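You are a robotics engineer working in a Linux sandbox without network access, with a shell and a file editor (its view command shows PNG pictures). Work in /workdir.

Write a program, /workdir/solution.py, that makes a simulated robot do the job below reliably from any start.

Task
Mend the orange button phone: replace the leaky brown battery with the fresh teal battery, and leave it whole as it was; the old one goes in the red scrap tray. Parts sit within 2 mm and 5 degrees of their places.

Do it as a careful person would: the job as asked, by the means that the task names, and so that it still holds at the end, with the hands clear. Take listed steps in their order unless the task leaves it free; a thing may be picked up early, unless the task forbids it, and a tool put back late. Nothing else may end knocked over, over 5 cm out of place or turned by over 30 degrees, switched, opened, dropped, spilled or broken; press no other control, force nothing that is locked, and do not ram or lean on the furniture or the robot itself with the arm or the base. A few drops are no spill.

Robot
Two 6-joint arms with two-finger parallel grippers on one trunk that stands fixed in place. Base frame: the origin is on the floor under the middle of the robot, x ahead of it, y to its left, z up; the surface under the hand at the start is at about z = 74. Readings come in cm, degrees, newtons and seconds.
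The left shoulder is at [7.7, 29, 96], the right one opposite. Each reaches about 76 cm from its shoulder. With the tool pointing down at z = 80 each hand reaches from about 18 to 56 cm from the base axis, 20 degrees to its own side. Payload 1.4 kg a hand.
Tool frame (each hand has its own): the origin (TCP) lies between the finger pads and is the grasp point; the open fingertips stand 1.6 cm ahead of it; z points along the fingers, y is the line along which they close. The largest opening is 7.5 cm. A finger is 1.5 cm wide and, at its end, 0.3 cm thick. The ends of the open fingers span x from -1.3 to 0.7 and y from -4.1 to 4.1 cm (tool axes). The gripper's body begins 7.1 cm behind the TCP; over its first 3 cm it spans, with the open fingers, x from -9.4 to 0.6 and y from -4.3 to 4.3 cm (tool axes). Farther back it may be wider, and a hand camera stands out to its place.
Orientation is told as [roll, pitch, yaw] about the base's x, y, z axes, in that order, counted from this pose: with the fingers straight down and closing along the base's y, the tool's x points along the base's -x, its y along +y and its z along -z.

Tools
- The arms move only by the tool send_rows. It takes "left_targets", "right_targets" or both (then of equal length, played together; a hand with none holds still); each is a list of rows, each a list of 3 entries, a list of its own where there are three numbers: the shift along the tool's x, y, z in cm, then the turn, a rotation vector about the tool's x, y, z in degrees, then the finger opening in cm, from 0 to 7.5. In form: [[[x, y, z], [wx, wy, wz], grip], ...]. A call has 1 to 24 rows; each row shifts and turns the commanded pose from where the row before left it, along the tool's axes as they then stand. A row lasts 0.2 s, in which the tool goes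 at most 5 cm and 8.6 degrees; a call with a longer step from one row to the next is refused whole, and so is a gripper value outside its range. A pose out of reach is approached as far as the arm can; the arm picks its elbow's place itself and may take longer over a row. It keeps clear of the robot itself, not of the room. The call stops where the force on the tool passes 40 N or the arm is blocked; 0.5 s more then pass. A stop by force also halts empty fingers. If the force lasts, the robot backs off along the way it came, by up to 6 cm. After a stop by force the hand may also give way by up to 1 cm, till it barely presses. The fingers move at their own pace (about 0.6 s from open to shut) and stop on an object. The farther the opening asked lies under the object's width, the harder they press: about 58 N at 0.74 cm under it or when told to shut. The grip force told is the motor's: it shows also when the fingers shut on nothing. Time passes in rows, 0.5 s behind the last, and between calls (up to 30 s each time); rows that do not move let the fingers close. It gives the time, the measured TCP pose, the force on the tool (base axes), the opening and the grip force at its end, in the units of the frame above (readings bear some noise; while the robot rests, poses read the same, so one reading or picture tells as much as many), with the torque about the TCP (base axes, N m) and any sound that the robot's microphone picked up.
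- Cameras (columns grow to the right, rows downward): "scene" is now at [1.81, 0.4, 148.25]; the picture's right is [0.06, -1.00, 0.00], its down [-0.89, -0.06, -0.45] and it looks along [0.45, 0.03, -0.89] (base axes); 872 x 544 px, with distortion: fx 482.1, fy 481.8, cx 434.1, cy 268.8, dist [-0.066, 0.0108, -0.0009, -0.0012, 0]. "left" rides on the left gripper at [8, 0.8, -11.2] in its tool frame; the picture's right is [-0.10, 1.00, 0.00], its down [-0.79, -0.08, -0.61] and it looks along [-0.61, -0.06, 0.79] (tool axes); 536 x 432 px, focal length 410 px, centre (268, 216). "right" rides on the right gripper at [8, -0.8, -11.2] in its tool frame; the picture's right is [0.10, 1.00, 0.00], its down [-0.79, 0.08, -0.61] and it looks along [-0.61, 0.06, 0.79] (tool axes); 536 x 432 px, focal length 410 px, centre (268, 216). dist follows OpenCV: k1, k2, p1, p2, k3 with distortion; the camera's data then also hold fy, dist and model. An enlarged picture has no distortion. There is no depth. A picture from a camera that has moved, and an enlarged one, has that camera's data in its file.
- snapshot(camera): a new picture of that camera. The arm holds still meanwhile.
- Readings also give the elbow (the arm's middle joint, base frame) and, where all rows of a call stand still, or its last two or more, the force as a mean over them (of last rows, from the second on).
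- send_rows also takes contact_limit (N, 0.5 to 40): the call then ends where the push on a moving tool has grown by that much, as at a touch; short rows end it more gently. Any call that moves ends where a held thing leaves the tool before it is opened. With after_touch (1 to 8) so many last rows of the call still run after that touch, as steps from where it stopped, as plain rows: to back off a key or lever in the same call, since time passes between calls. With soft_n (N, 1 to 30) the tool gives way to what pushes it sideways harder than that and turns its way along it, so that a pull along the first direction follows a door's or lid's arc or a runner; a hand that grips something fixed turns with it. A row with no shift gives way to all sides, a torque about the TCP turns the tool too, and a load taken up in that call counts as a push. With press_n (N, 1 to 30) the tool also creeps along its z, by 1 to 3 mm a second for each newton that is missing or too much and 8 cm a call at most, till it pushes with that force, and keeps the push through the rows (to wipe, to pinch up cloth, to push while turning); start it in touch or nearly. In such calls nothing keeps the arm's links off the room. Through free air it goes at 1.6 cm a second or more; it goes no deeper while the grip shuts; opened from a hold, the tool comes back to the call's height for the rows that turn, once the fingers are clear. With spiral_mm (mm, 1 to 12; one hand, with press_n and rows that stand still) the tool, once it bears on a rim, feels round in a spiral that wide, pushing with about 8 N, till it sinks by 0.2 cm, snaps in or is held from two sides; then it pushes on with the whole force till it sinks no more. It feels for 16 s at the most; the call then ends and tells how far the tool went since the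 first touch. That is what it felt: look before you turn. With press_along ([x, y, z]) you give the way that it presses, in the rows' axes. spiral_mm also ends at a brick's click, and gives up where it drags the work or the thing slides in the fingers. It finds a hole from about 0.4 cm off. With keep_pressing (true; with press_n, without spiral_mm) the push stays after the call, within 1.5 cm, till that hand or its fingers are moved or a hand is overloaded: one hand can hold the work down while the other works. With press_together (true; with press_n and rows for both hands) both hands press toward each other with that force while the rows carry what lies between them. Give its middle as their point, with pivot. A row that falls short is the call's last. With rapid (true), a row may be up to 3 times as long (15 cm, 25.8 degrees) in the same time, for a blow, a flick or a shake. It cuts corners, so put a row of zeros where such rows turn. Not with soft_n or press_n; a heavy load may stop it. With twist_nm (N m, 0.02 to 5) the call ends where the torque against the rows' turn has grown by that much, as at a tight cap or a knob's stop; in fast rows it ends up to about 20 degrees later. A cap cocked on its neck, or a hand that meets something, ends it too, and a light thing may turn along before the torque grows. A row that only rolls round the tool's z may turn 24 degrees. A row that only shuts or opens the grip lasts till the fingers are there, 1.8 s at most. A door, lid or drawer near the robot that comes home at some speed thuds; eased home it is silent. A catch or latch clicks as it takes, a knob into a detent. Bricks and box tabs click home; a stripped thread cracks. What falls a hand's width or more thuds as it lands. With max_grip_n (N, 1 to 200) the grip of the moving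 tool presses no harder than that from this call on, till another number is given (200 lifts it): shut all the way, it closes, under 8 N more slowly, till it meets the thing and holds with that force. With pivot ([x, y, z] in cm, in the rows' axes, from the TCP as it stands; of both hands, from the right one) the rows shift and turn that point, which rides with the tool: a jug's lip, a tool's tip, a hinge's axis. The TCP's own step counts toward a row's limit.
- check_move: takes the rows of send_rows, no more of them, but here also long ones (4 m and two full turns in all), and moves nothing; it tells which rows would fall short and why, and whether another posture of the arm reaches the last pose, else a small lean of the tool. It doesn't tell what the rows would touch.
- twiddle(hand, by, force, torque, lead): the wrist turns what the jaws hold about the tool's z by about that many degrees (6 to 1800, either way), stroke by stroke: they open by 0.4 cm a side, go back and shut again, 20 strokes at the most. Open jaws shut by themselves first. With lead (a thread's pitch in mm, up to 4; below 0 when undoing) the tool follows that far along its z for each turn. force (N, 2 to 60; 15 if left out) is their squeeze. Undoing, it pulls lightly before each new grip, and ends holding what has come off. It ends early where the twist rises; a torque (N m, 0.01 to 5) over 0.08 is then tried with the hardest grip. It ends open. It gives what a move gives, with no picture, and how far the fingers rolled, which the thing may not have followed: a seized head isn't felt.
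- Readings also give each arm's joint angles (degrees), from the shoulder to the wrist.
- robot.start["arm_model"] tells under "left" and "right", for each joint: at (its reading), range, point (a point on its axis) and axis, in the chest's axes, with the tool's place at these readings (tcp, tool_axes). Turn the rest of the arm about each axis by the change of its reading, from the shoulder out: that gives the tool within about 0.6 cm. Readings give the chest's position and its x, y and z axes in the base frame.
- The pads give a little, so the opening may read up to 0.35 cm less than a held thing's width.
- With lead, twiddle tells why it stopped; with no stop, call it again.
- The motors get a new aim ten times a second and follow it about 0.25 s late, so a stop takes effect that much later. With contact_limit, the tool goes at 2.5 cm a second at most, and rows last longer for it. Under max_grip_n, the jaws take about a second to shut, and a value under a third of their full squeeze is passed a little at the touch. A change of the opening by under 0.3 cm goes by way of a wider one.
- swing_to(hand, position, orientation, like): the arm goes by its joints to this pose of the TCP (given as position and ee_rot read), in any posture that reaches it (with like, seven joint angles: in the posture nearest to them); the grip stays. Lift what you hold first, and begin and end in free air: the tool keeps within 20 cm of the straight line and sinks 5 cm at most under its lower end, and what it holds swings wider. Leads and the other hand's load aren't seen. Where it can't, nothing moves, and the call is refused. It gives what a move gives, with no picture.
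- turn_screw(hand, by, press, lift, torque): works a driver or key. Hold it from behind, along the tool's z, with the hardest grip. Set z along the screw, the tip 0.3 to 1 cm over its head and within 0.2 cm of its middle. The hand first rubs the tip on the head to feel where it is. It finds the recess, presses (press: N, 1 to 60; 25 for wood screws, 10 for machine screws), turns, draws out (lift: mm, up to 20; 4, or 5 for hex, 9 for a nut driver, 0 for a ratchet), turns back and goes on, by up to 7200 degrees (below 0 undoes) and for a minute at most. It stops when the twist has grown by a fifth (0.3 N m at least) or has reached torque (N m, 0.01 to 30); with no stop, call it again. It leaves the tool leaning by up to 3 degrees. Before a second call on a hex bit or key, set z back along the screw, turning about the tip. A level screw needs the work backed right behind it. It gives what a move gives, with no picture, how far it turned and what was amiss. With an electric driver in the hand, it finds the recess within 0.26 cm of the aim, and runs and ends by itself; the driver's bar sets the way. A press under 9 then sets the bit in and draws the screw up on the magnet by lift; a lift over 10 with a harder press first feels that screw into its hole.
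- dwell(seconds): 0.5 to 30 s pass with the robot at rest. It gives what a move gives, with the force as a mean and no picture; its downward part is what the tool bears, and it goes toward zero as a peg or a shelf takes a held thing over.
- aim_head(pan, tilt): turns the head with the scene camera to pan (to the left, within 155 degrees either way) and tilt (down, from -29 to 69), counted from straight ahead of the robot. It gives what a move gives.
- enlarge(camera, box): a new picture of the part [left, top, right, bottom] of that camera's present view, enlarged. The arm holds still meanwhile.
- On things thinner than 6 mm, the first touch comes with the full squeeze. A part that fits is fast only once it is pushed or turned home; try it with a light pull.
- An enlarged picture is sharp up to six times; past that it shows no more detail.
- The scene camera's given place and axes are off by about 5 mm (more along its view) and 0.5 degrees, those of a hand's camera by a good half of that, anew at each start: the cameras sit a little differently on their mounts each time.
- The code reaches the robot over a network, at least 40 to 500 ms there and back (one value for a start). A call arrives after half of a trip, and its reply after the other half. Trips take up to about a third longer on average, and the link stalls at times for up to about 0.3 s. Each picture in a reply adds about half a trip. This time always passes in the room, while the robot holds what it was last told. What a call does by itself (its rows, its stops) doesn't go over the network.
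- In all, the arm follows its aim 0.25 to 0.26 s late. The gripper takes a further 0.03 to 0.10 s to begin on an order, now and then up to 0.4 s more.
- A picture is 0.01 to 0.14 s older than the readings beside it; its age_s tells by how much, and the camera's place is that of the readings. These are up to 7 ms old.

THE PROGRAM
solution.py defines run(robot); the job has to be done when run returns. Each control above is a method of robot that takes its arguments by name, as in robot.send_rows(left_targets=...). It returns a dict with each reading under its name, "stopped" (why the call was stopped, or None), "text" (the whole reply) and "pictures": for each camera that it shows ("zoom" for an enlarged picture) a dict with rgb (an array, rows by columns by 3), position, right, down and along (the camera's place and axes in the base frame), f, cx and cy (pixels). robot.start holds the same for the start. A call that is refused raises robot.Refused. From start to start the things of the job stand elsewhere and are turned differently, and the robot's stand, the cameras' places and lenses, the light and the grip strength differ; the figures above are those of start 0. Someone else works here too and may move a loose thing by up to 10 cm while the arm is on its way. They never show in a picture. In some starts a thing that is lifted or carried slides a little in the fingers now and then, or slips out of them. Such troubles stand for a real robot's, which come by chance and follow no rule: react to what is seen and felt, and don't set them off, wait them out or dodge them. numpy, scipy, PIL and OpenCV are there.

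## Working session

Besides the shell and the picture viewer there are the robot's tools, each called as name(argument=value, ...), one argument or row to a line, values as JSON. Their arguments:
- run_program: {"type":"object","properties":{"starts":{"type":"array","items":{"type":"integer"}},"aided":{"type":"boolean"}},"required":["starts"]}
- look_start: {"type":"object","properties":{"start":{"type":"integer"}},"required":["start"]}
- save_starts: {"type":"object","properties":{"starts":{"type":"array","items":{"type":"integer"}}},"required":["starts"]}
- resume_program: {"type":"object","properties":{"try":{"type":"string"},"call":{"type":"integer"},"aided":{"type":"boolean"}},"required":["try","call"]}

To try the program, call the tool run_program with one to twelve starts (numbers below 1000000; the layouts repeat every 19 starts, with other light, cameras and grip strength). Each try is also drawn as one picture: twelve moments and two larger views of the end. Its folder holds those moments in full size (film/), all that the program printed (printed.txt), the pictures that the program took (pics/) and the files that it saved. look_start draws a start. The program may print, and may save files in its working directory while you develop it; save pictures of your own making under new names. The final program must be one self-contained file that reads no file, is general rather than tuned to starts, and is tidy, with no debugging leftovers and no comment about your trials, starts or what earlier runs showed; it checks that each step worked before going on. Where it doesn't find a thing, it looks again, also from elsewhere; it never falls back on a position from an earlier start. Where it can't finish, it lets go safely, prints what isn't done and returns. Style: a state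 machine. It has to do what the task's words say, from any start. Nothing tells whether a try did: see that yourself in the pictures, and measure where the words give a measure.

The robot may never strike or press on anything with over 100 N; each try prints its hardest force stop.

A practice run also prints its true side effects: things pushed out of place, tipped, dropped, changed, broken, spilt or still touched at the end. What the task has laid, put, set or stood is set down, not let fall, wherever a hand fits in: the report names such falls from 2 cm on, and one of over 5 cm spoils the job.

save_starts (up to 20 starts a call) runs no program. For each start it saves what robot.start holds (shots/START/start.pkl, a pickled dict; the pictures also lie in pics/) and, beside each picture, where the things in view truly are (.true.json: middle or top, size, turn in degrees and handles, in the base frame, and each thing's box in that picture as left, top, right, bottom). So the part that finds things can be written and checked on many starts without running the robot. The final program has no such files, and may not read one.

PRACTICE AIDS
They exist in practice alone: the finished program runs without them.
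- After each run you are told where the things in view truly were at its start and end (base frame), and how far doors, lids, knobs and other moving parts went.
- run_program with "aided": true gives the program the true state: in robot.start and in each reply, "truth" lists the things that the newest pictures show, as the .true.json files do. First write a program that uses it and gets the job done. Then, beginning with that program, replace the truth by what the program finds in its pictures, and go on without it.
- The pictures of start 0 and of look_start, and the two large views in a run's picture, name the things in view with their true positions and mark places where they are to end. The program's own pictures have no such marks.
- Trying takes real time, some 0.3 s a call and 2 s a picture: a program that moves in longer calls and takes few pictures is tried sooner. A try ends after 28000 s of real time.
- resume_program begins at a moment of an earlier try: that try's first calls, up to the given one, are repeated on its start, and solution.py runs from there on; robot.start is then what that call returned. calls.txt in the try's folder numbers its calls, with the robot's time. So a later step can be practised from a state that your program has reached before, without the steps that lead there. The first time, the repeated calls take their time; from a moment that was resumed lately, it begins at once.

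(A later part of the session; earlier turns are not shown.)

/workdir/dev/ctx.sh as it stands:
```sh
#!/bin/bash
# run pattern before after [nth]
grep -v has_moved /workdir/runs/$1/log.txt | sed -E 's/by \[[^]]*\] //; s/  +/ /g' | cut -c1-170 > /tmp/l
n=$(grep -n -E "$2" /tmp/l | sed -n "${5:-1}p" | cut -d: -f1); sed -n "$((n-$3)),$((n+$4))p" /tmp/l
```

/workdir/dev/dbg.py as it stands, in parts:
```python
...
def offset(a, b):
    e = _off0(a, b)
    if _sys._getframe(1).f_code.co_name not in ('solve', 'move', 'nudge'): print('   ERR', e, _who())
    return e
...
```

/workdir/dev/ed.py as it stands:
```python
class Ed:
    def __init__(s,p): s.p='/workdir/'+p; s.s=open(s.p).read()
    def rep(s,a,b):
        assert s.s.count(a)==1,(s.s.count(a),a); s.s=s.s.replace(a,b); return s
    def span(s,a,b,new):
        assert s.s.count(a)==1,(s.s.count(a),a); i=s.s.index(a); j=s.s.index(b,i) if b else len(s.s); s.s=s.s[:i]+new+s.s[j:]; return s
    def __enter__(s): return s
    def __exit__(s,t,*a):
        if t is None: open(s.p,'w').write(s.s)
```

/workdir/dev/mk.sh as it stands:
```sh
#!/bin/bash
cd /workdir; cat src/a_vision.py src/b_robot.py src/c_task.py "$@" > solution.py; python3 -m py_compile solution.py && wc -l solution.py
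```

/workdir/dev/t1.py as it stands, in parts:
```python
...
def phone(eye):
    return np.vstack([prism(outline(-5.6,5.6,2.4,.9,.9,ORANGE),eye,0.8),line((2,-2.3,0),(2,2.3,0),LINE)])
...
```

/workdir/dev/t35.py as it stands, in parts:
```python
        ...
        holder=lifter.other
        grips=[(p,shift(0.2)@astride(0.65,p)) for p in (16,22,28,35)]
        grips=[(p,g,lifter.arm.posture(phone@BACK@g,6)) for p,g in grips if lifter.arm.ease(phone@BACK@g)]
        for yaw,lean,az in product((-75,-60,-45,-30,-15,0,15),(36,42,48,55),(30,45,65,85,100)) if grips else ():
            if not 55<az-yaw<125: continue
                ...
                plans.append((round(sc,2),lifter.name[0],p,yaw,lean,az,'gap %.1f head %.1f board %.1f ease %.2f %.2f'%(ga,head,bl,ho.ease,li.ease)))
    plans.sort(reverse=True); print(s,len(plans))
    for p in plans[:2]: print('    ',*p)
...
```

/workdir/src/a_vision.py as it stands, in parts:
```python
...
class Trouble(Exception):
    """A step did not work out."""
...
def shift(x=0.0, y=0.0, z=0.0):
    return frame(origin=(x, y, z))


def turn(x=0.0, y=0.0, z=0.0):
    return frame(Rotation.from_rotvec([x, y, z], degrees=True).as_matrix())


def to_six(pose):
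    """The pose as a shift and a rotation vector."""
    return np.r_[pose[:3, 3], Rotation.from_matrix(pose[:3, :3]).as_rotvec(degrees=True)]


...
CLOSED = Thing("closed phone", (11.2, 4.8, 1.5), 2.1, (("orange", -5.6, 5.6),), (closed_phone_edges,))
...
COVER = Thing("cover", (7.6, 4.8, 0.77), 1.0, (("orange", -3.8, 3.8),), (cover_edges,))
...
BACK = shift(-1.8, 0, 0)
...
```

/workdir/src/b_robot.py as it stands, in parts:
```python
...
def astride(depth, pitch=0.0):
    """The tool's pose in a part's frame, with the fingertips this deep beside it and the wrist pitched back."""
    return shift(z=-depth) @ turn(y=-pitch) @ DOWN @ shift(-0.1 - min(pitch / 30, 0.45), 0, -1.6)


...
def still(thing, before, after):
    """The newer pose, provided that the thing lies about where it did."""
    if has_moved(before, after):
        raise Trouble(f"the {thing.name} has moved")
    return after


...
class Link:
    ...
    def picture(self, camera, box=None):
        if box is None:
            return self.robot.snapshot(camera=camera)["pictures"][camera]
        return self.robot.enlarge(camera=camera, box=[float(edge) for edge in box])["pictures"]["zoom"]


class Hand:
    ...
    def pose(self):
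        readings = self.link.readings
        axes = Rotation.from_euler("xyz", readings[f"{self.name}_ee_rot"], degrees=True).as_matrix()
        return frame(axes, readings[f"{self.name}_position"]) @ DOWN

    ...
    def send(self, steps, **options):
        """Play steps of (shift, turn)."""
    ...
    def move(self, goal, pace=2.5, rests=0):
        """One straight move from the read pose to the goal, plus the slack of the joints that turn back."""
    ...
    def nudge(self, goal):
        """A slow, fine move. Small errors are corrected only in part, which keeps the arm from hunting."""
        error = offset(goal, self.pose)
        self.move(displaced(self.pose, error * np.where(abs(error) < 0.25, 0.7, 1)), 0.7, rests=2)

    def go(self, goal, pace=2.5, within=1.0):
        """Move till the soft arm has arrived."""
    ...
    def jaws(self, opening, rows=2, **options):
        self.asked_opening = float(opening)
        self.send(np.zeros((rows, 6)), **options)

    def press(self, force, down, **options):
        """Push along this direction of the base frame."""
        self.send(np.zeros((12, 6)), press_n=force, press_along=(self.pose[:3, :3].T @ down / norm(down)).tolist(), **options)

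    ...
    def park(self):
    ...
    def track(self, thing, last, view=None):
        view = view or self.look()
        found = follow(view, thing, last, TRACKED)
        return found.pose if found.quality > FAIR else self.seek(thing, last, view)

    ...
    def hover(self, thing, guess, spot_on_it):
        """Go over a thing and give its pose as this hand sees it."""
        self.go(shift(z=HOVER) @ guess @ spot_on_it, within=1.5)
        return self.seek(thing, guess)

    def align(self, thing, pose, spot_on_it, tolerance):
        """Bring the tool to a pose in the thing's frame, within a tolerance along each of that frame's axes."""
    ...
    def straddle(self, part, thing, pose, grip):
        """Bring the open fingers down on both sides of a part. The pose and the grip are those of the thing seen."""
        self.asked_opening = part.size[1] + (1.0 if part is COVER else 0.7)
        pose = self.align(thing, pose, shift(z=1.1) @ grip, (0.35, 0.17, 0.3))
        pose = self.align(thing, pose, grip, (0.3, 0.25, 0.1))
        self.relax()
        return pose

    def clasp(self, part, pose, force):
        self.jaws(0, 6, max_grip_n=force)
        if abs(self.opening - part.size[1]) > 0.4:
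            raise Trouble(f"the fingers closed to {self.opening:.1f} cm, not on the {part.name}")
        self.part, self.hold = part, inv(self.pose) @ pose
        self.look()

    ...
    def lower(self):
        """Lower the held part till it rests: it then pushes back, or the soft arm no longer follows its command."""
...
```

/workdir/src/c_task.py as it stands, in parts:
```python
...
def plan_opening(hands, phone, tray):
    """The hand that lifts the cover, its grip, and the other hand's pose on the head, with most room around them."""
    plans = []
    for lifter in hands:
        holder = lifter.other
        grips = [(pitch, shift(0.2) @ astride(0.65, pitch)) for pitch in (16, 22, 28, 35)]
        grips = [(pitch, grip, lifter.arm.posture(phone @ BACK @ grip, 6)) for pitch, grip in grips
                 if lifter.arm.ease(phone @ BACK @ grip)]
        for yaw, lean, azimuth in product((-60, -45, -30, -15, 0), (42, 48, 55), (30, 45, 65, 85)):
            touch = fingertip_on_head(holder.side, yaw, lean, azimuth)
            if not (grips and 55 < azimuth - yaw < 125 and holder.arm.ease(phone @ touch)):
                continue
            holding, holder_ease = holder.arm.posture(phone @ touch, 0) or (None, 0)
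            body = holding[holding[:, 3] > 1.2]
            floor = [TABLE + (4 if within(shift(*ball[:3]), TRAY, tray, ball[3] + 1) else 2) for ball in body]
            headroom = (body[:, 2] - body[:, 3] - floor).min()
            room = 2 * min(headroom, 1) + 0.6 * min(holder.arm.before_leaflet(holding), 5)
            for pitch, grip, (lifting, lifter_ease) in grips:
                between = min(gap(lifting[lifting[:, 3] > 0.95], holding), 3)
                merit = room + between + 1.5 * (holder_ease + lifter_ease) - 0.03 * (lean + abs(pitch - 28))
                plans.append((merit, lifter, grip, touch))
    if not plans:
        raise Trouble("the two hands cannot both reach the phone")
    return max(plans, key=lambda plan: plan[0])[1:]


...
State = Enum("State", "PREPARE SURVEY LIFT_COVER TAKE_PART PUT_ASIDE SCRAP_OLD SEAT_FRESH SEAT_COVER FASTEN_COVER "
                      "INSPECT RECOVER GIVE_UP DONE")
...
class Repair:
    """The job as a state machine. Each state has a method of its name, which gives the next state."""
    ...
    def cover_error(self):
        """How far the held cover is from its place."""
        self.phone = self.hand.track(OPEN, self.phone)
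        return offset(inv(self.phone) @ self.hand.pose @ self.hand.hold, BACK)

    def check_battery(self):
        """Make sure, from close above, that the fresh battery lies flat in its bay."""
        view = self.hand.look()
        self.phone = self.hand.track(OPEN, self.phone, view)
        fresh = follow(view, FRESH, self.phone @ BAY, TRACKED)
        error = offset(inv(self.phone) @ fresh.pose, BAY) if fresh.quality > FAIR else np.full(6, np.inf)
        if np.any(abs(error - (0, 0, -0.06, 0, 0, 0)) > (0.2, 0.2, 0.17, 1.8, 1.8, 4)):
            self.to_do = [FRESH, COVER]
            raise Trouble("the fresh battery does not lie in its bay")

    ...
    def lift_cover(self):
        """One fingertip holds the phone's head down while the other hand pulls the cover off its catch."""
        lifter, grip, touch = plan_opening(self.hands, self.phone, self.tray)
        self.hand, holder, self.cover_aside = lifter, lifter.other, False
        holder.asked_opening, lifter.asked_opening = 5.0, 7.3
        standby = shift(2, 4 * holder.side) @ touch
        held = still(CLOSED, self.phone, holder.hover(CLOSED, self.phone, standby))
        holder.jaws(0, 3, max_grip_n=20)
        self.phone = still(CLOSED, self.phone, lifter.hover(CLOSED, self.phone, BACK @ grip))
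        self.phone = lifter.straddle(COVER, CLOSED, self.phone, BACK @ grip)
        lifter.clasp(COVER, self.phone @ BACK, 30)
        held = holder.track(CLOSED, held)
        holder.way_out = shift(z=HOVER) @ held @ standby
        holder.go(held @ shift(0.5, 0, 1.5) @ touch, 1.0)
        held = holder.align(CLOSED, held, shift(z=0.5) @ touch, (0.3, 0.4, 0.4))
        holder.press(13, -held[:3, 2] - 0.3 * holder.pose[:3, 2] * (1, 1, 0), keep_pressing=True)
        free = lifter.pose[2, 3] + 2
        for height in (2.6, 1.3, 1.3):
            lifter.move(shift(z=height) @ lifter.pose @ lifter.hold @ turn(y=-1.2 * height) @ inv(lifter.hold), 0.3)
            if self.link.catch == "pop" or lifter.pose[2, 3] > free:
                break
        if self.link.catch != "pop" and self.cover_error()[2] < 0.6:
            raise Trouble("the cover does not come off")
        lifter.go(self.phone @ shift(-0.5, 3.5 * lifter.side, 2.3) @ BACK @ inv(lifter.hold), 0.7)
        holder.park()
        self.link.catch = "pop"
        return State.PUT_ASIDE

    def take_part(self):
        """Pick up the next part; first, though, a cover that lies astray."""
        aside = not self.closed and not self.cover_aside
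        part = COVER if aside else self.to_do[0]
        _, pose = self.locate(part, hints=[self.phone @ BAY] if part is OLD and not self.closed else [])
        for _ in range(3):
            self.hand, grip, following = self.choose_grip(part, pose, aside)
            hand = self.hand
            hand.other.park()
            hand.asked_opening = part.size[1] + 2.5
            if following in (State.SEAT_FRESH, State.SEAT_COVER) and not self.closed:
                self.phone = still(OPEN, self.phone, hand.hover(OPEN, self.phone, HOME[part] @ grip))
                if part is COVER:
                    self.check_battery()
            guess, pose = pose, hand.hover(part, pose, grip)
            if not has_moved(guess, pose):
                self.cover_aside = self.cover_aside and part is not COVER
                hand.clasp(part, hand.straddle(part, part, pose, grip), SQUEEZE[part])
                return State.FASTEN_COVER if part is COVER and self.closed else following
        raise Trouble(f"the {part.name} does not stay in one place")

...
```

```bash
cd /workdir; dev/ctx.sh 031_start60 "press<lift" 4 40 | grep -v "#" | cut -c1-140; for f in runs/031_*/log.txt; do grep -E "^      [LR] t" $f | grep -m1 -B1 -A1 "press<lift_cover" | sed -E 's/by \[[^]]*\]//; s/t[0-9]+ //; s/[a-z_<]+ n[0-9]+//; s/w [0-9.]+//' | cut -c7-130 | paste - - - | sed -E 's/\s+/ /g'; done
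```

```text
 L t39 move<go<lift_cover n7 -> [42.03, -9.41, 78.71] [-41.4, 8.6, -3.0] F [-4.9, 2.2, 1.5] w 0.0 
 L t40 move<nudge<align n4 -> [41.36, -9.65, 77.96] [-40.8, 8.6, -3.1] F [0.1, -0.1, 0.3] w 0.0 
 ERR [-0.01 0.02 0.35 0.16 -0.22 -0.35] align<lift_cover<step
 L t43 press<lift_cover<step n12 -> [42.15, -10.41, 77.03] [-46.9, 6.9, -4.6] F [-1.1, 0.6, 7.2] w 0.0 
 TRUE orange button phone [38.1, -12.0, 75.3] 15.0 0 [74.6, 76.1]
 TRUE orange battery cover [36.4, -12.4, 75.7] 15.0 0 [75.3, 76.1]
 R t46 move<lift_cover<step n9 -> [34.56, -12.09, 78.97] [3.9, -36.7, 12.3] F [1.2, 0.9, -5.0] w 4.71 
 TRUE orange button phone [36.7, -12.6, 76.2] 15.0 9 [74.6, 77.8]
 TRUE orange battery cover [35.0, -13.1, 76.8] 15.0 9 [75.9, 77.8]
 R t47 move<lift_cover<step n5 -> [34.77, -11.96, 80.78] [3.9, -39.2, 12.1] F [1.9, 1.2, -2.0] w 4.71 
 TRUE orange button phone [36.9, -12.5, 77.8] 15.0 16 [75.6, 80.1]
 TRUE orange battery cover [35.3, -12.9, 78.7] 15.0 16 [77.3, 80.0]
 TRUE orange battery cover [35.3, -12.9, 78.7] 15.0 16 [77.3, 80.1]
 trouble: the right hand does not see the open phone
RECOVER
 L t50 move<lift_off<park n3 -> [42.73, -10.31, 75.62] [-47.2, 6.2, -4.0] F [1.5, -0.8, 5.6] w 0.0 
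 L t51 move<lift_off<park n3 -> [42.58, -9.99, 75.71] [-45.7, 6.6, -3.4] F [3.0, -1.2, 4.2] w 0.0 
 TRUE orange button phone [36.8, -12.3, 77.8] 15.0 16 [75.6, 80.1]
 TRUE orange battery cover [35.2, -12.7, 78.7] 15.0 16 [77.3, 80.1]
 L t52 move<lift_off<park n3 -> [42.42, -9.62, 75.84] [-44.1, 7.0, -2.9] F [4.0, -1.1, 1.3] w 0.0 
 TRUE orange button phone [36.7, -12.2, 77.8] 15.0 16 [75.6, 80.1]
 TRUE orange battery cover [35.2, -12.6, 78.7] 15.0 16 [77.3, 80.1]
 L t54 move<lift_off<park n3 -> [42.37, -9.27, 75.93] [-42.7, 7.0, -2.4] F [-0.5, -0.5, 2.1] w 0.0 
 TRUE orange button phone [36.7, -12.1, 77.8] 15.0 16 [75.6, 80.1]
 TRUE orange battery cover [35.1, -12.6, 78.7] 15.0 16 [77.3, 80.1]
 L t55 move<lift_off<park n3 -> [42.29, -8.82, 76.01] [-40.9, 7.2, -1.9] F [3.1, -0.7, -1.0] w 0.0 ['heard: pop']
 TRUE orange button phone [36.7, -12.1, 77.2] 17.0 15 [75.0, 79.3]
 TRUE fresh teal battery [39.3, -17.5, 75.6] 18.0 0 [75.3, 75.8]
 TRUE blue repair pad [34.5, -12.5, 74.6] 18.0 0 [74.0, 75.3]
 L t56 move<lift_off<park n3 -> [42.54, -8.49, 76.7] [-40.1, 6.9, -1.5] F [2.7, -0.2, -2.6] w 0.0 
 TRUE orange button phone [36.9, -12.0, 76.3] 22.0 18 [74.5, 78.1]
 TRUE orange battery cover [35.0, -12.6, 78.6] 15.0 16 [77.2, 80.0]
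 L t58 move<go<park n7 -> [41.53, -5.11, 82.31] [-41.1, 10.8, -3.4] F [-1.1, 1.1, -0.7] w 0.0 
 TRUE orange button phone [39.8, -11.2, 75.3] 53.0 0 [74.6, 76.1]
 TRUE fresh teal battery [39.9, -18.0, 75.6] 28.0 0 [75.3, 75.8]
 TRUE orange battery cover [35.6, -12.2, 79.2] 15.0 14 [77.9, 80.5]
 L t61 move<go<park n13 -> [24.55, 33.94, 97.04] [-0.5, 0.3, 19.7] F [1.2, 0.3, 0.0] w 0.0 
 R t62 move<lower<set_down n2 -> [35.48, -11.27, 81.01] [5.2, -41.4, 11.5] F [-1.0, 1.0, 1.1] w 4.71 
 TRUE orange battery cover [36.1, -12.0, 78.9] 15.0 13 [77.7, 80.2]
 R t63 move<lower<set_down n2 -> [35.5, -11.39, 80.57] [5.1, -41.4, 11.5] F [-0.3, 0.0, 1.2] w 4.71 
L -> [46.29, 11.92, 76.66] [-53.3, 3.7, 10.4] F [-0.2, 0.0, 0.9] L -> [46.49, 11.85, 75.99] [-60.4, 4.8, 8.8] F [-1.6, 0.8, 9.6] R -> [41.17, 10.16, 80.28] [2.9, -38.2, 14.0] F [0.4, 0.8, -0.8] ['heard: pop']
R -> [43.6, -7.02, 77.6] [43.2, 1.5, 7.6] F [-4.3, -0.7, 0.6] R -> [44.13, -6.37, 76.97] [48.9, 2.6, 7.7] F [-1.5, -1.2, 7.3] ['heard: pop'] L -> [39.2, -3.34, 78.99] [-0.7, -34.3, -13.7] F [-1.8, 0.3, 0.2] 
R -> [40.51, -8.55, 77.37] [41.1, 5.7, 17.5] F [2.3, -0.8, -0.2] R -> [40.59, -8.26, 76.79] [45.8, 8.0, 16.4] F [-2.1, -1.7, 7.9] L -> [37.27, -4.75, 79.11] [-1.1, -27.5, -29.5] F [2.4, -2.8, -0.9] ['heard: pop']
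R -> [40.32, -6.68, 78.08] [42.0, 9.1, 11.2] F [0.5, -0.3, 0.8] R -> [40.54, -6.11, 77.22] [47.4, 10.6, 10.9] F [-0.6, 0.1, 10.3] L -> [35.74, -3.1, 79.3] [-1.4, -28.7, -23.0] F [-0.6, 1.1, -0.1] ['heard: pop']
R -> [40.1, -8.88, 77.99] [42.9, 13.2, 13.6] F [0.4, -0.4, 1.3] R -> [40.22, -8.18, 77.59] [48.5, 14.7, 13.0] F [-0.7, -1.2, 10.4] ['heard: pop'] L -> [35.68, -5.63, 80.16] [-0.9, -33.0, -32.5] F [1.9, -2.3, -1.4] 
R -> [39.96, -7.3, 78.35] [43.6, 11.7, 12.3] F [0.8, -0.1, 0.3] R -> [40.14, -6.73, 77.72] [49.6, 13.6, 11.5] F [-1.8, -1.5, 8.0] L -> [35.74, -2.93, 79.58] [0.0, -29.5, -38.1] F [1.3, -0.7, -0.3] ['heard: pop']
L -> [41.36, -9.65, 77.96] [-40.8, 8.6, -3.1] F [0.1, -0.1, 0.3] L -> [42.15, -10.41, 77.03] [-46.9, 6.9, -4.6] F [-1.1, 0.6, 7.2] R -> [34.56, -12.09, 78.97] [3.9, -36.7, 12.3] F [1.2, 0.9, -5.0] 
R -> [40.06, -10.38, 77.71] [42.9, 6.2, 6.9] F [0.2, -0.3, 0.3] R -> [40.36, -9.8, 76.93] [48.7, 8.0, 6.5] F [-1.4, -1.2, 10.4] L -> [36.61, -6.58, 80.22] [-0.2, -32.8, -47.9] F [1.5, -0.5, -0.6] ['heard: pop']
L -> [45.85, -2.05, 77.76] [-41.7, 9.7, 1.3] F [0.8, 0.2, 0.2] L -> [46.29, -2.64, 77.11] [-47.7, 9.4, -0.2] F [-2.1, 1.0, 7.4] R -> [41.21, -5.56, 79.53] [-0.1, -36.7, 19.6] F [1.7, 0.6, -1.1] ['heard: pop']
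R -> [52.79, -8.2, 77.2] [54.6, 3.8, -7.8] F [0.1, 0.1, 1.5] R -> [52.96, -8.17, 76.67] [61.1, 4.5, -5.9] F [-3.3, 0.4, 8.2] L -> [48.53, -6.23, 80.07] [-1.7, -38.4, -5.7] F [1.7, -1.9, 0.4] ['heard: pop']
```

```bash
cd /workdir; cat > dev/e21.py <<'E'


def _lift(self):
    lifter, grip, touch = plan_opening(self.hands, self.phone, self.tray)
    self.hand, holder, self.cover_aside = lifter, lifter.other, False
    holder.asked_opening, lifter.asked_opening = 5.0, 7.3
    standby = shift(2, 4 * holder.side) @ touch
    held = still(CLOSED, self.phone, holder.hover(CLOSED, self.phone, standby))
    holder.jaws(0, 3, max_grip_n=20)
    self.phone = still(CLOSED, self.phone, lifter.hover(CLOSED, self.phone, BACK @ grip))
    self.phone = lifter.straddle(COVER, CLOSED, self.phone, BACK @ grip)
    lifter.clasp(COVER, self.phone @ BACK, 30)
    held = holder.track(CLOSED, held)
    holder.go(held @ shift(0.5, 0, 1.5) @ touch, 1.0)
    held = holder.align(CLOSED, held, shift(z=0.5) @ touch, (0.3, 0.4, 0.4))
    def show(tag):
        r = self.link.readings; n = lifter.name; R = self.phone[:3, :3].T
        self.link.picture(n); p = _TRUTH['orange button phone']
        _print0(tag, 'F', (R @ r[n + '_ft_force']).round(1), 'M', (100 * R @ r[n + '_moment']).round(), 'H', (R @ r[holder.name + '_ft_force']).round(1), 'd', offset(inv(self.phone) @ lifter.pose @ lifter.hold, BACK).round(1), p[0], p[2], self.link.catch or '')
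    show('before')
    holder.press(11, -held[:3, 2] - 0.3 * holder.pose[:3, 2] * (1, 1, 0), keep_pressing=True)
    show('pressed')
    s = holder.side
    modes = dict(roll=shift(y=-2.4 * s) @ turn(x=1.5 * s) @ shift(y=2.4 * s), pitch=shift(-3.8) @ turn(y=-2) @ shift(3.8), up=shift(z=0.6), yaw=turn(z=1.5), back=shift(-0.4))
    order = list(modes); k = int(abs(self.link.robot.start['left_position'][0]) * 100) % 1
    for name in MODES:
        step = to_six(lifter.hold @ modes[name] @ inv(lifter.hold)); n = 0
        while self.link.catch != 'pop' and n < 4:
            lifter.send([step / 2] * 2 + [np.zeros(6)]); n += 1; show(name)
        if n: lifter.send([-step / 2] * 2 * n)
        for _ in range(3):
            if self.link.catch != 'pop': break
            self.cover_error(); lifter.nudge(self.phone @ shift(z=-0.1) @ BACK @ inv(lifter.hold))
        if self.link.catch == 'pop': break
        self.link.catch = None; show('reset')
    return State.DONE
Repair.lift_cover = _lift
MODES = ('roll', 'pitch', 'up', 'yaw')
E
dev/mk.sh dev/dbg.py dev/e21.py
```

```text
1348 solution.py
```

run_program(
  starts=[60,43],
  aided=true,
)

```text
start 60: the program ran to its end; ended at 67 s after 68 calls; force stops 0; side effects: bp phone is still touched; bp cover is still touched; picture: runs/032_start60/film.png
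truly, at the start (base frame, cm): orange button phone middle [38.1, -11.9, 75.3], turned -75.0 degrees; fresh teal battery middle [39.3, -17.6, 75.6], turned -72.0 degrees; orange battery cover middle [36.4, -12.4, 75.7], turned -75.0 degrees; scrap top [37.7, 18.1, 74.4], turned -111.0 degrees; blue repair pad middle [34.5, -12.6, 74.6], turned -72.0 degrees; red scrap tray middle [37.7, 18.1, 75.5], turned -111.0 degrees; battery leaflet middle [63.7, -12.1, 87.3], turned -87.0 degrees
truly, at the end (base frame, cm): orange button phone middle [38.5, -12.0, 75.3], turned -74.0 degrees; fresh teal battery middle [39.3, -17.6, 75.6], turned -72.0 degrees; orange battery cover middle [36.8, -12.5, 75.7], turned -74.0 degrees; scrap top [37.7, 18.1, 74.4], turned -111.0 degrees; blue repair pad middle [34.5, -12.6, 74.6], turned -72.0 degrees; battery leaflet middle [63.7, -12.1, 87.3], turned -87.0 degrees; red scrap tray middle [37.7, 18.1, 75.5], turned -111.0 degrees
before F [-0.5  0.4  0.6] M [-6. -2. -1.] H [ 2.2 -0.8 -0.7] d [ 0.   0.1  0.1 -0.  -0.3 -0.1] [38.1, -11.9, 75.3] 0 
pressed F [-0.8 -0.1  0.2] M [ 5.  4. -5.] H [0.1 0.9 5.6] d [-0.   0.   0.  -0.2 -0.3 -0.2] [38.1, -12.0, 75.3] 0 
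roll F [0.7 1.4 1.5] M [-13.  10.  -2.] H [-0.5  0.8  8. ] d [ 0.  -0.1  0.1  0.6 -0.5 -0.4] [38.1, -12.0, 75.3] 1 
roll F [-0.   2.1  2.7] M [-21.  13.  -6.] H [ 0.2  0.9 10.1] d [ 0.1 -0.1  0.1  1.6 -0.5 -0.4] [38.1, -12.0, 75.4] 2 
roll F [ 1.1  0.6 -0.4] M [-21.  10.  -1.] H [-0.9  1.7  8.3] d [ 0.1 -0.2  0.2  3.3 -0.6 -0.3] [38.2, -12.0, 75.4] 3 
roll F [1.1 0.3 1.4] M [-23.  14.   1.] H [-1.3  2.5  8.8] d [ 0.1 -0.2  0.3  4.5 -0.7 -0.3] [38.2, -12.1, 75.5] 4 
reset F [-1.4 -0.3 -0.9] M [-2. -9.  4.] H [-1.3  2.3  8.2] d [-0.  -0.   0.1  0.  -0.7 -0.2] [38.2, -12.1, 75.4] 0 
pitch F [ 0.5 -0.6  1.8] M [-3. 10.  1.] H [-0.5  2.1 10.1] d [-0.  -0.   0.  -0.1 -2.1 -0.2] [38.2, -12.1, 75.3] 0 
pitch F [ 1.6 -0.5 -0. ] M [-2. 10. -3.] H [-0.1  1.2  8.8] d [-0.   0.   0.1 -0.1 -3.9 -0.3] [38.2, -12.1, 75.3] 0 
pitch F [ 2.8  0.  -1. ] M [-0. 15. -1.] H [-1.2  1.8  7.9] d [-0.1  0.   0.2 -0.  -6.  -0.2] [38.2, -12.1, 75.3] 0 
pitch F [ 2.6 -0.  -1.3] M [ 1. 12.  0.] H [-2.   2.   8.4] d [-0.2 -0.   0.2 -0.1 -7.4 -0.3] [38.1, -12.1, 75.3] 0 
reset F [-1.7 -0.6  0.8] M [  1. -18.   1.] H [-1.5  1.3 10.2] d [-0.  -0.1  0.2 -0.5 -1.  -0.6] [38.1, -12.1, 75.5] 1 
up F [-1.1  0.2 -1.1] M [-1. -7. -3.] H [-1.6  2.3  8.2] d [-0.  -0.1  0.4 -0.5 -0.6 -0.6] [38.1, -12.1, 75.3] 0 pop
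reset F [-1.9  0.7  4.4] M [-9. -7. -7.] H [-0.2  2.1  8.3] d [ 0.1 -0.1  0.1 -0.3  0.  -0.1] [38.2, -12.1, 75.3] 0 
yaw F [-2.4  0.5  5.8] M [ -2.   4. -14.] H [-0.4  2.2  9.5] d [ 0.1 -0.2  0.1 -0.4 -0.2  0.6] [38.2, -12.1, 75.3] 0 
yaw F [-3.5  0.3  5.9] M [-10.   0. -16.] H [-0.7  3.6  9.3] d [ 0.2 -0.3  0.1 -0.3 -0.2  1.8] [38.3, -12.2, 75.3] 0 
yaw F [-2.7  1.3  6.8] M [-14.  -8. -26.] H [-0.5  2.2  8.3] d [ 0.2 -0.3  0.1 -0.3 -0.4  2.8] [38.4, -12.2, 75.3] 0 
yaw F [-2.9 -0.7  5.4] M [ -8.   1. -19.] H [-0.7  2.1  8.3] d [ 0.3 -0.4  0.1 -0.4 -0.3  4.4] [38.5, -12.3, 75.3] 0 
reset F [-0.9 -0.1  1.2] M [-15.   8.   7.] H [-0.9  2.2  8.5] d [ 0.3 -0.1  0.1 -0.1 -0.5  1.2] [38.5, -12.0, 75.3] 0 
pictures 33

start 43: the program ran to its end; ended at 211 s after 252 calls; force stops 0; side effects: bp phone is still touched; bp cover is still touched; picture: runs/032_start43/film.png
truly, at the start (base frame, cm): orange button phone middle [42.8, -4.7, 75.3], turned -71.0 degrees; fresh teal battery middle [47.5, -12.9, 75.6], turned -59.0 degrees; orange battery cover middle [41.1, -5.3, 75.7], turned -71.0 degrees; scrap top [48.6, 25.4, 74.4], turned -63.0 degrees; red scrap tray middle [48.6, 25.4, 75.5], turned -63.0 degrees; blue repair pad middle [41.7, -9.1, 74.6], turned -59.0 degrees
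truly, at the end (base frame, cm): orange button phone middle [42.7, -5.3, 75.3], turned -70.0 degrees; fresh teal battery middle [47.5, -12.9, 75.6], turned -59.0 degrees; orange battery cover middle [41.1, -5.9, 75.7], turned -70.0 degrees; blue repair pad middle [41.8, -9.1, 74.6], turned -59.0 degrees; red scrap tray middle [48.6, 25.4, 75.5], turned -63.0 degrees; battery leaflet middle [74.7, 4.0, 87.3], turned -92.0 degrees
 0. ] d [ 0.  -0.1  0.  -0.1 -0.2 -0.1] [42.8, -4.7, 75.3] 0 
pressed F [ 0.  -0.2  0.6] M [ 9.  0. -4.] H [-0.1  1.1  7.7] d [ 0.  -0.2  0.  -0.2 -0.2 -0.2] [42.8, -4.9, 75.3] 0 
roll F [-0.2  1.8  1.1] M [-10.  -8.  -1.] H [-0.3  1.5  7.5] d [ 0.  -0.2  0.   0.5 -0.1 -0.3] [42.8, -4.9, 75.3] 0 
roll F [0.3 0.3 2.1] M [-18.  14.  -7.] H [-2.9  3.7 10.3] d [ 0.  -0.2  0.   1.6 -0.2 -0.1] [42.8, -4.9, 75.4] 1 
roll F [0.  0.2 1.4] M [-16.  11.  -6.] H [-0.6  1.3  9.6] d [ 0.  -0.3  0.1  3.4 -0.6 -0.1] [42.9, -4.9, 75.4] 3 
roll F [-0.7  0.3  1.9] M [-19.  -1.  -7.] H [-1.2  1.7  9.7] d [ 0.1 -0.3  0.1  4.4 -0.3  0. ] [42.9, -5.0, 75.5] 4 
reset F [-2.4 -0.2  2.5] M [-7. -9. -7.] H [-0.3  2.   9.9] d [ 0.  -0.   0.1 -0.3 -0.3 -0.3] [43.0, -4.9, 75.3] 0 
pitch F [-0.2  0.   3.4] M [-20.  15.  -8.] H [-0.9  1.4  9.5] d [ 0.1  0.   0.1 -0.1 -1.4 -0.2] [43.0, -4.9, 75.3] 0 
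pitch F [1.  0.2 1.8] M [ -6.  11. -11.] H [-1.1  1.4  9.9] d [ 0.1  0.1  0.1  0.1 -3.5 -0.1] [43.0, -4.9, 75.3] 0 
pitch F [ 0.9 -0.3  1.5] M [ 2. 14. -4.] H [0.4 2.4 9.4] d [ 0.1  0.1  0.   0.1 -5.4  0. ] [43.0, -4.9, 75.3] 0 
pitch F [0.7 0.5 0.4] M [-11.  14.  -2.] H [0.2 1.3 8.6] d [ 0.1  0.1  0.   0.4 -7.4  0.1] [43.0, -5.0, 75.3] 0 
reset F [-5.4 -0.5  2.4] M [ -1. -18.  -9.] H [-0.8  1.8 10.7] d [ 0.1 -0.1  0.  -0.3 -0.5  0.1] [43.0, -5.0, 75.3] 0 
up F [-0.1  0.3 -0.6] M [ 0. -8. -1.] H [-1.6  0.9  9.7] d [ 0.1 -0.   0.1 -0.3 -0.2  0.1] [43.0, -5.0, 75.3] 0 
up F [ 2.2  1.  -3.8] M [-2. -1. -3.] H [-1.3  0.7  9.7] d [ 0.1 -0.   0.2 -0.2  0.2  0.3] [43.0, -5.0, 75.4] 1 
up F [ 1.9  0.8 -3.8] M [ 4. -3. -1.] H [-1.1  0.6  9.7] d [-0.3 -0.2  0.3 -0.3  1.   0.2] [42.7, -5.3, 75.5] 2 
up F [ 1.9 -0.1 -3.8] M [ 4.  5. -2.] H [-1.7  1.4  7.9] d [-0.8 -0.2  0.7 -0.5  2.   0.1] [42.3, -5.5, 75.8] 5 
reset F [-3.2 -1.7  4.9] M [4. 9. 3.] H [-0.3  0.9  9.3] d [-0.7 -0.1  0.1 -0.4  1.8  0.2] [42.4, -5.4, 75.3] 0 
yaw F [-2.8 -0.4  5.3] M [  4.  19. -19.] H [-0.8  1.4 10.1] d [-0.7 -0.1  0.1 -0.3  1.7  0.6] [42.4, -5.4, 75.3] 0 
yaw F [-1.3 -0.3  5.3] M [  7.   9. -21.] H [-1.3  2.8 10.5] d [-0.6 -0.3  0.1 -0.5  1.5  1.6] [42.5, -5.4, 75.3] 0 
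yaw F [-2.  -0.7  2.9] M [ 11.  12. -17.] H [-0.8  2.6  7.9] d [-0.4 -0.3  0.1 -0.5  1.5  3. ] [42.6, -5.5, 75.3] 0 
yaw F [-2.4 -1.2  4.3] M [  9.   9. -19.] H [0.  1.8 9. ] d [-0.4 -0.4  0.1 -0.5  1.4  4.2] [42.7, -5.5, 75.3] 0 
reset F [-0.7 -1.   0.9] M [-6. 17. 15.] H [-0.5  0.2  8.8] d [-0.3 -0.1  0.1 -0.4  0.8  0.9] [42.7, -5.3, 75.3] 0 
pictures 93
```

```bash
cd /workdir; python3 - <<'E'
import sys; sys.path.insert(0,'dev')
from ed import Ed
with Ed('src/b_robot.py') as e:
    e.rep("self.send(np.zeros((12, 6)), press_n=force","self.send(np.zeros((rows, 6)), press_n=force")
    e.rep("def press(self, force, down, **options):","def press(self, force, down, rows=12, **options):")
with Ed('src/c_task.py') as e:
    e.rep("shift(0.2) @ astride(0.65, pitch)","shift(0.7) @ astride(0.65, pitch)")
    e.rep("lifter.clasp(COVER, self.phone @ BACK, 30)","lifter.clasp(COVER, self.phone @ BACK, 45)")
    e.span("        holder.press(13,","        holder.park()\n        self.link.catch","""        force = min(14 + 3 * self.troubles[State.LIFT_COVER], 23)
        holder.press(force, held[:3, :3] @ (-0.05, 0.2 * holder.side, -1), 20, keep_pressing=True)
        self.pull_cover()
        for x, y in ((-0.2, 0), (-0.5, 3.5)):
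            lifter.go(self.phone @ shift(x, y * lifter.side, 2.3) @ BACK @ inv(lifter.hold), 0.7)
""")
    e.rep('''    def check_battery(self):''','''    def pull_cover(self):
        """Pull in small steps, each of which undoes the soft arm's drift, and stop before the phone comes along."""
        hand, start, risen = self.hand, self.hand.pose, 0
        for _ in range(6):
            if self.link.catch == "pop" or risen > 1:
                break
            hand.move(shift(z=risen + 0.9) @ start, 0.3)
            risen = hand.pose[2, 3] - start[2, 3]
        if self.link.catch != "pop" and self.cover_error()[2] < 0.6:
            raise Trouble("the cover does not come off")

    def check_battery(self):''')
    e.rep('''        hand = self.hand
        hand.other.park()
        if hand.part and self.failed in''','''        hand = self.hand
        if hand.part and self.failed is State.LIFT_COVER and self.link.catch != "pop":
            hand.lower()
        hand.other.park()
        if hand.part and self.failed in''')
E
sed -i 's/grips=\[(p,shift(0.2)/grips=[(p,shift(0.7)/; s/(-75,-60,-45,-30,-15,0,15),(36,42,48,55),(30,45,65,85,100)/(-60,-45,-30,-15,0),(42,48,55),(30,45,65,85)/; s/    if s not in.*//; s/for p in plans\[:2\]: print.*/print("   ",*plans[0])/; s/    print(.   old grid.*//; s/; print(s,len(plans))/; print(s,end="")/' dev/t35.py; python3 dev/t35.py; dev/mk.sh dev/dbg.py
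```

```text
0    9.74 l 28 -30 42 30 gap 3.0 head 1.3 board 9.1 ease 1.00 1.00
1    9.74 l 28 -30 42 30 gap 3.0 head 1.3 board 7.9 ease 1.00 1.00
2    9.32 l 35 -15 48 65 gap 3.0 head 1.5 board 14.8 ease 1.00 1.00
3    8.91 r 35 -15 48 65 gap 3.0 head 1.5 board 4.8 ease 1.00 0.82
4    9.74 l 28 -30 42 30 gap 3.0 head 1.3 board 9.6 ease 1.00 1.00
5    9.32 r 35 -15 48 65 gap 3.0 head 1.5 board 11.6 ease 1.00 1.00
6    9.26 r 35 -15 48 65 gap 3.0 head 1.5 board 13.3 ease 1.00 0.96
7    8.31 l 35 0 55 85 gap 2.3 head 0.9 board 5.6 ease 1.00 1.00
8    9.74 l 28 -30 42 30 gap 3.0 head 1.3 board 11.9 ease 1.00 1.00
9    9.31 r 35 -15 48 65 gap 3.0 head 1.5 board 5.8 ease 1.00 1.00
10    7.92 r 35 0 55 85 gap 2.3 head 0.9 board 17.5 ease 1.00 0.74
11    9.32 l 35 -15 48 65 gap 3.0 head 1.5 board 5.7 ease 1.00 1.00
12    9.29 r 28 -30 48 45 gap 3.0 head 1.3 board 5.7 ease 1.00 0.82
13    8.32 r 35 0 55 85 gap 2.3 head 0.9 board 5.9 ease 1.00 1.00
14    8.04 r 28 0 42 65 gap 1.7 head 1.6 board 6.6 ease 1.00 0.73
15    8.71 l 35 -15 42 65 gap 2.3 head 2.0 board 4.7 ease 1.00 1.00
16    9.74 l 28 -30 42 30 gap 3.0 head 1.3 board 9.4 ease 1.00 1.00
17    9.74 l 28 -30 42 30 gap 3.0 head 1.3 board 5.7 ease 1.00 1.00
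18    7.43 l 35 0 55 85 gap 2.3 head 0.9 board 4.9 ease 1.00 0.43
1319 solution.py
```

```bash
cd /workdir; ls; wc -l src/*.py solution.py; cat dev/mk.sh; cat dev/dbg.py
```

```text
__pycache__
dev
pics
runs
shots
solution.py
src
start0
v
   441 src/a_vision.py
   433 src/b_robot.py
   377 src/c_task.py
  1319 solution.py
  2570 total
#!/bin/bash
cd /workdir; cat src/a_vision.py src/b_robot.py src/c_task.py "$@" > solution.py; python3 -m py_compile solution.py && wc -l solution.py


# ======== development logging ========
import sys as _sys, pickle as _pickle, time as _time
np.set_printoptions(precision=2, suppress=True, linewidth=200)
_F = open('log.txt', 'w'); _print0 = print
def print(*a, **k):
    _print0(*a, **k, file=_F); _F.flush()
    if not str(a[0]).startswith('   ') and not str(a[0]).isupper(): _print0(*a, **k)
_LOG = []; _N = [0]; _TRUTH = {}
def _who(d=2):
    f = _sys._getframe(d); names = []
    while f and len(names) < 3:
        if not f.f_code.co_name.startswith(('<', '_')): names.append(f.f_code.co_name)
        f = f.f_back
    return '<'.join(names)
def _tr(r):
    for t in r.get('truth', []) or []:
        if 'centre' in t and any(k in t['name'] for k in ('phone', 'battery', 'tray', 'pad')) and 'leaflet' not in t['name']:
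            v = (t['centre'], t['yaw'] + 90, t['tilt'], t['foot_top_z'])
            if _TRUTH.get(t['name']) != v: print('        TRUE', t['name'], *v)
            _TRUTH[t['name']] = v
_act0 = Link.act
def _act(self, control, **a):
    r = _act0(self, control, **a)
    h = 'left' if 'left_targets' in a else 'right' if 'right_targets' in a else None
    if h:
        extra = [l for l in r['text'].split('\n') if not l.startswith(('left_', 'right_', 'chest', 'head', 'clock', 'left joints', 'right joints')) and l.strip()]
        rows = np.array([[*x[0], *x[1]] for x in a[h + '_targets']])
        print('      %s t%.0f %s n%d by' % (h[0].upper(), r['clock'], _who(3), len(rows)), rows.sum(0), '->', r[h + '_position'], r[h + '_ee_rot'], 'F', r[h + '_ft_force'], 'w', r[h + '_width'], (r['stopped'] or '')[:60], [e[:100] for e in extra if 'stopped in row' not in e] or '')
    _tr(r); return r
Link.act = _act
def _picture(self, camera, box=None):
    r = self.robot.snapshot(camera=camera) if box is None else self.robot.enlarge(camera=camera, box=[float(e) for e in box])
    _N[0] += 1; _tr(r); p = r['pictures'][camera if box is None else 'zoom']; _LAST[:] = [p]
    return p
_LAST = []
Link.picture = _picture
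_vinit = View.__init__
def _vi(self, picture, pose=None):
    _vinit(self, picture, pose); self.n = _N[0]; self.meta = {k: v for k, v in picture.items() if k != 'rgb'}
View.__init__ = _vi
def _note(kind, view, thing, guess, s, doubt=None):
    _LOG.append(dict(kind=kind, n=view.n, meta=view.meta, cam=view.pose, hidden=np.packbits(view.hidden), thing=thing.name, guess=guess, pose=s.pose, q=s.quality, doubt=doubt, truth=dict(_TRUTH)))
    print('    #%d %s %s q%.2f' % (view.n, kind, thing.name, s.quality), to_six(s.pose) if s.pose is not None else None, _who(3))
_follow0, _rec0, _off0, _spot0 = follow, recognise, offset, spot
_holds0 = holds_old_battery
def holds_old_battery(view, tray):
    s = _holds0(view, tray); print('    #%d holds_old' % view.n, s); return s
def follow(view, thing, last, doubt):
    s = _follow0(view, thing, last, doubt); _note('follow', view, thing, last, s, doubt); return s
def recognise(view, thing, rough):
    s = _rec0(view, thing, rough); _note('recognise', view, thing, rough, s); return s
def spot(view, thing, *a, **k):
    s = list(islice(_spot0(view, thing, *a, **k), 30)); print('    #%d spot %s' % (view.n, thing.name), [(round(x.quality, 2), to_six(x.pose)[[0, 1, 5]]) for x in s[:4]]); return iter(s)
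def offset(a, b):
    e = _off0(a, b)
    if _sys._getframe(1).f_code.co_name not in ('solve', 'move', 'nudge'): print('   ERR', e, _who())
    return e
_share0 = View.share
def _share(self, colour, *a):
    s = _share0(self, colour, *a); print('    #%d share %s %.2f' % (self.n, colour, s)); return s
View.share = _share
_run0 = run
def run(robot):
    _tr(robot.start)
    try: _run0(robot)
    finally: _pickle.dump(_LOG, open('log.pkl', 'wb')); print('pictures', _N[0])
```

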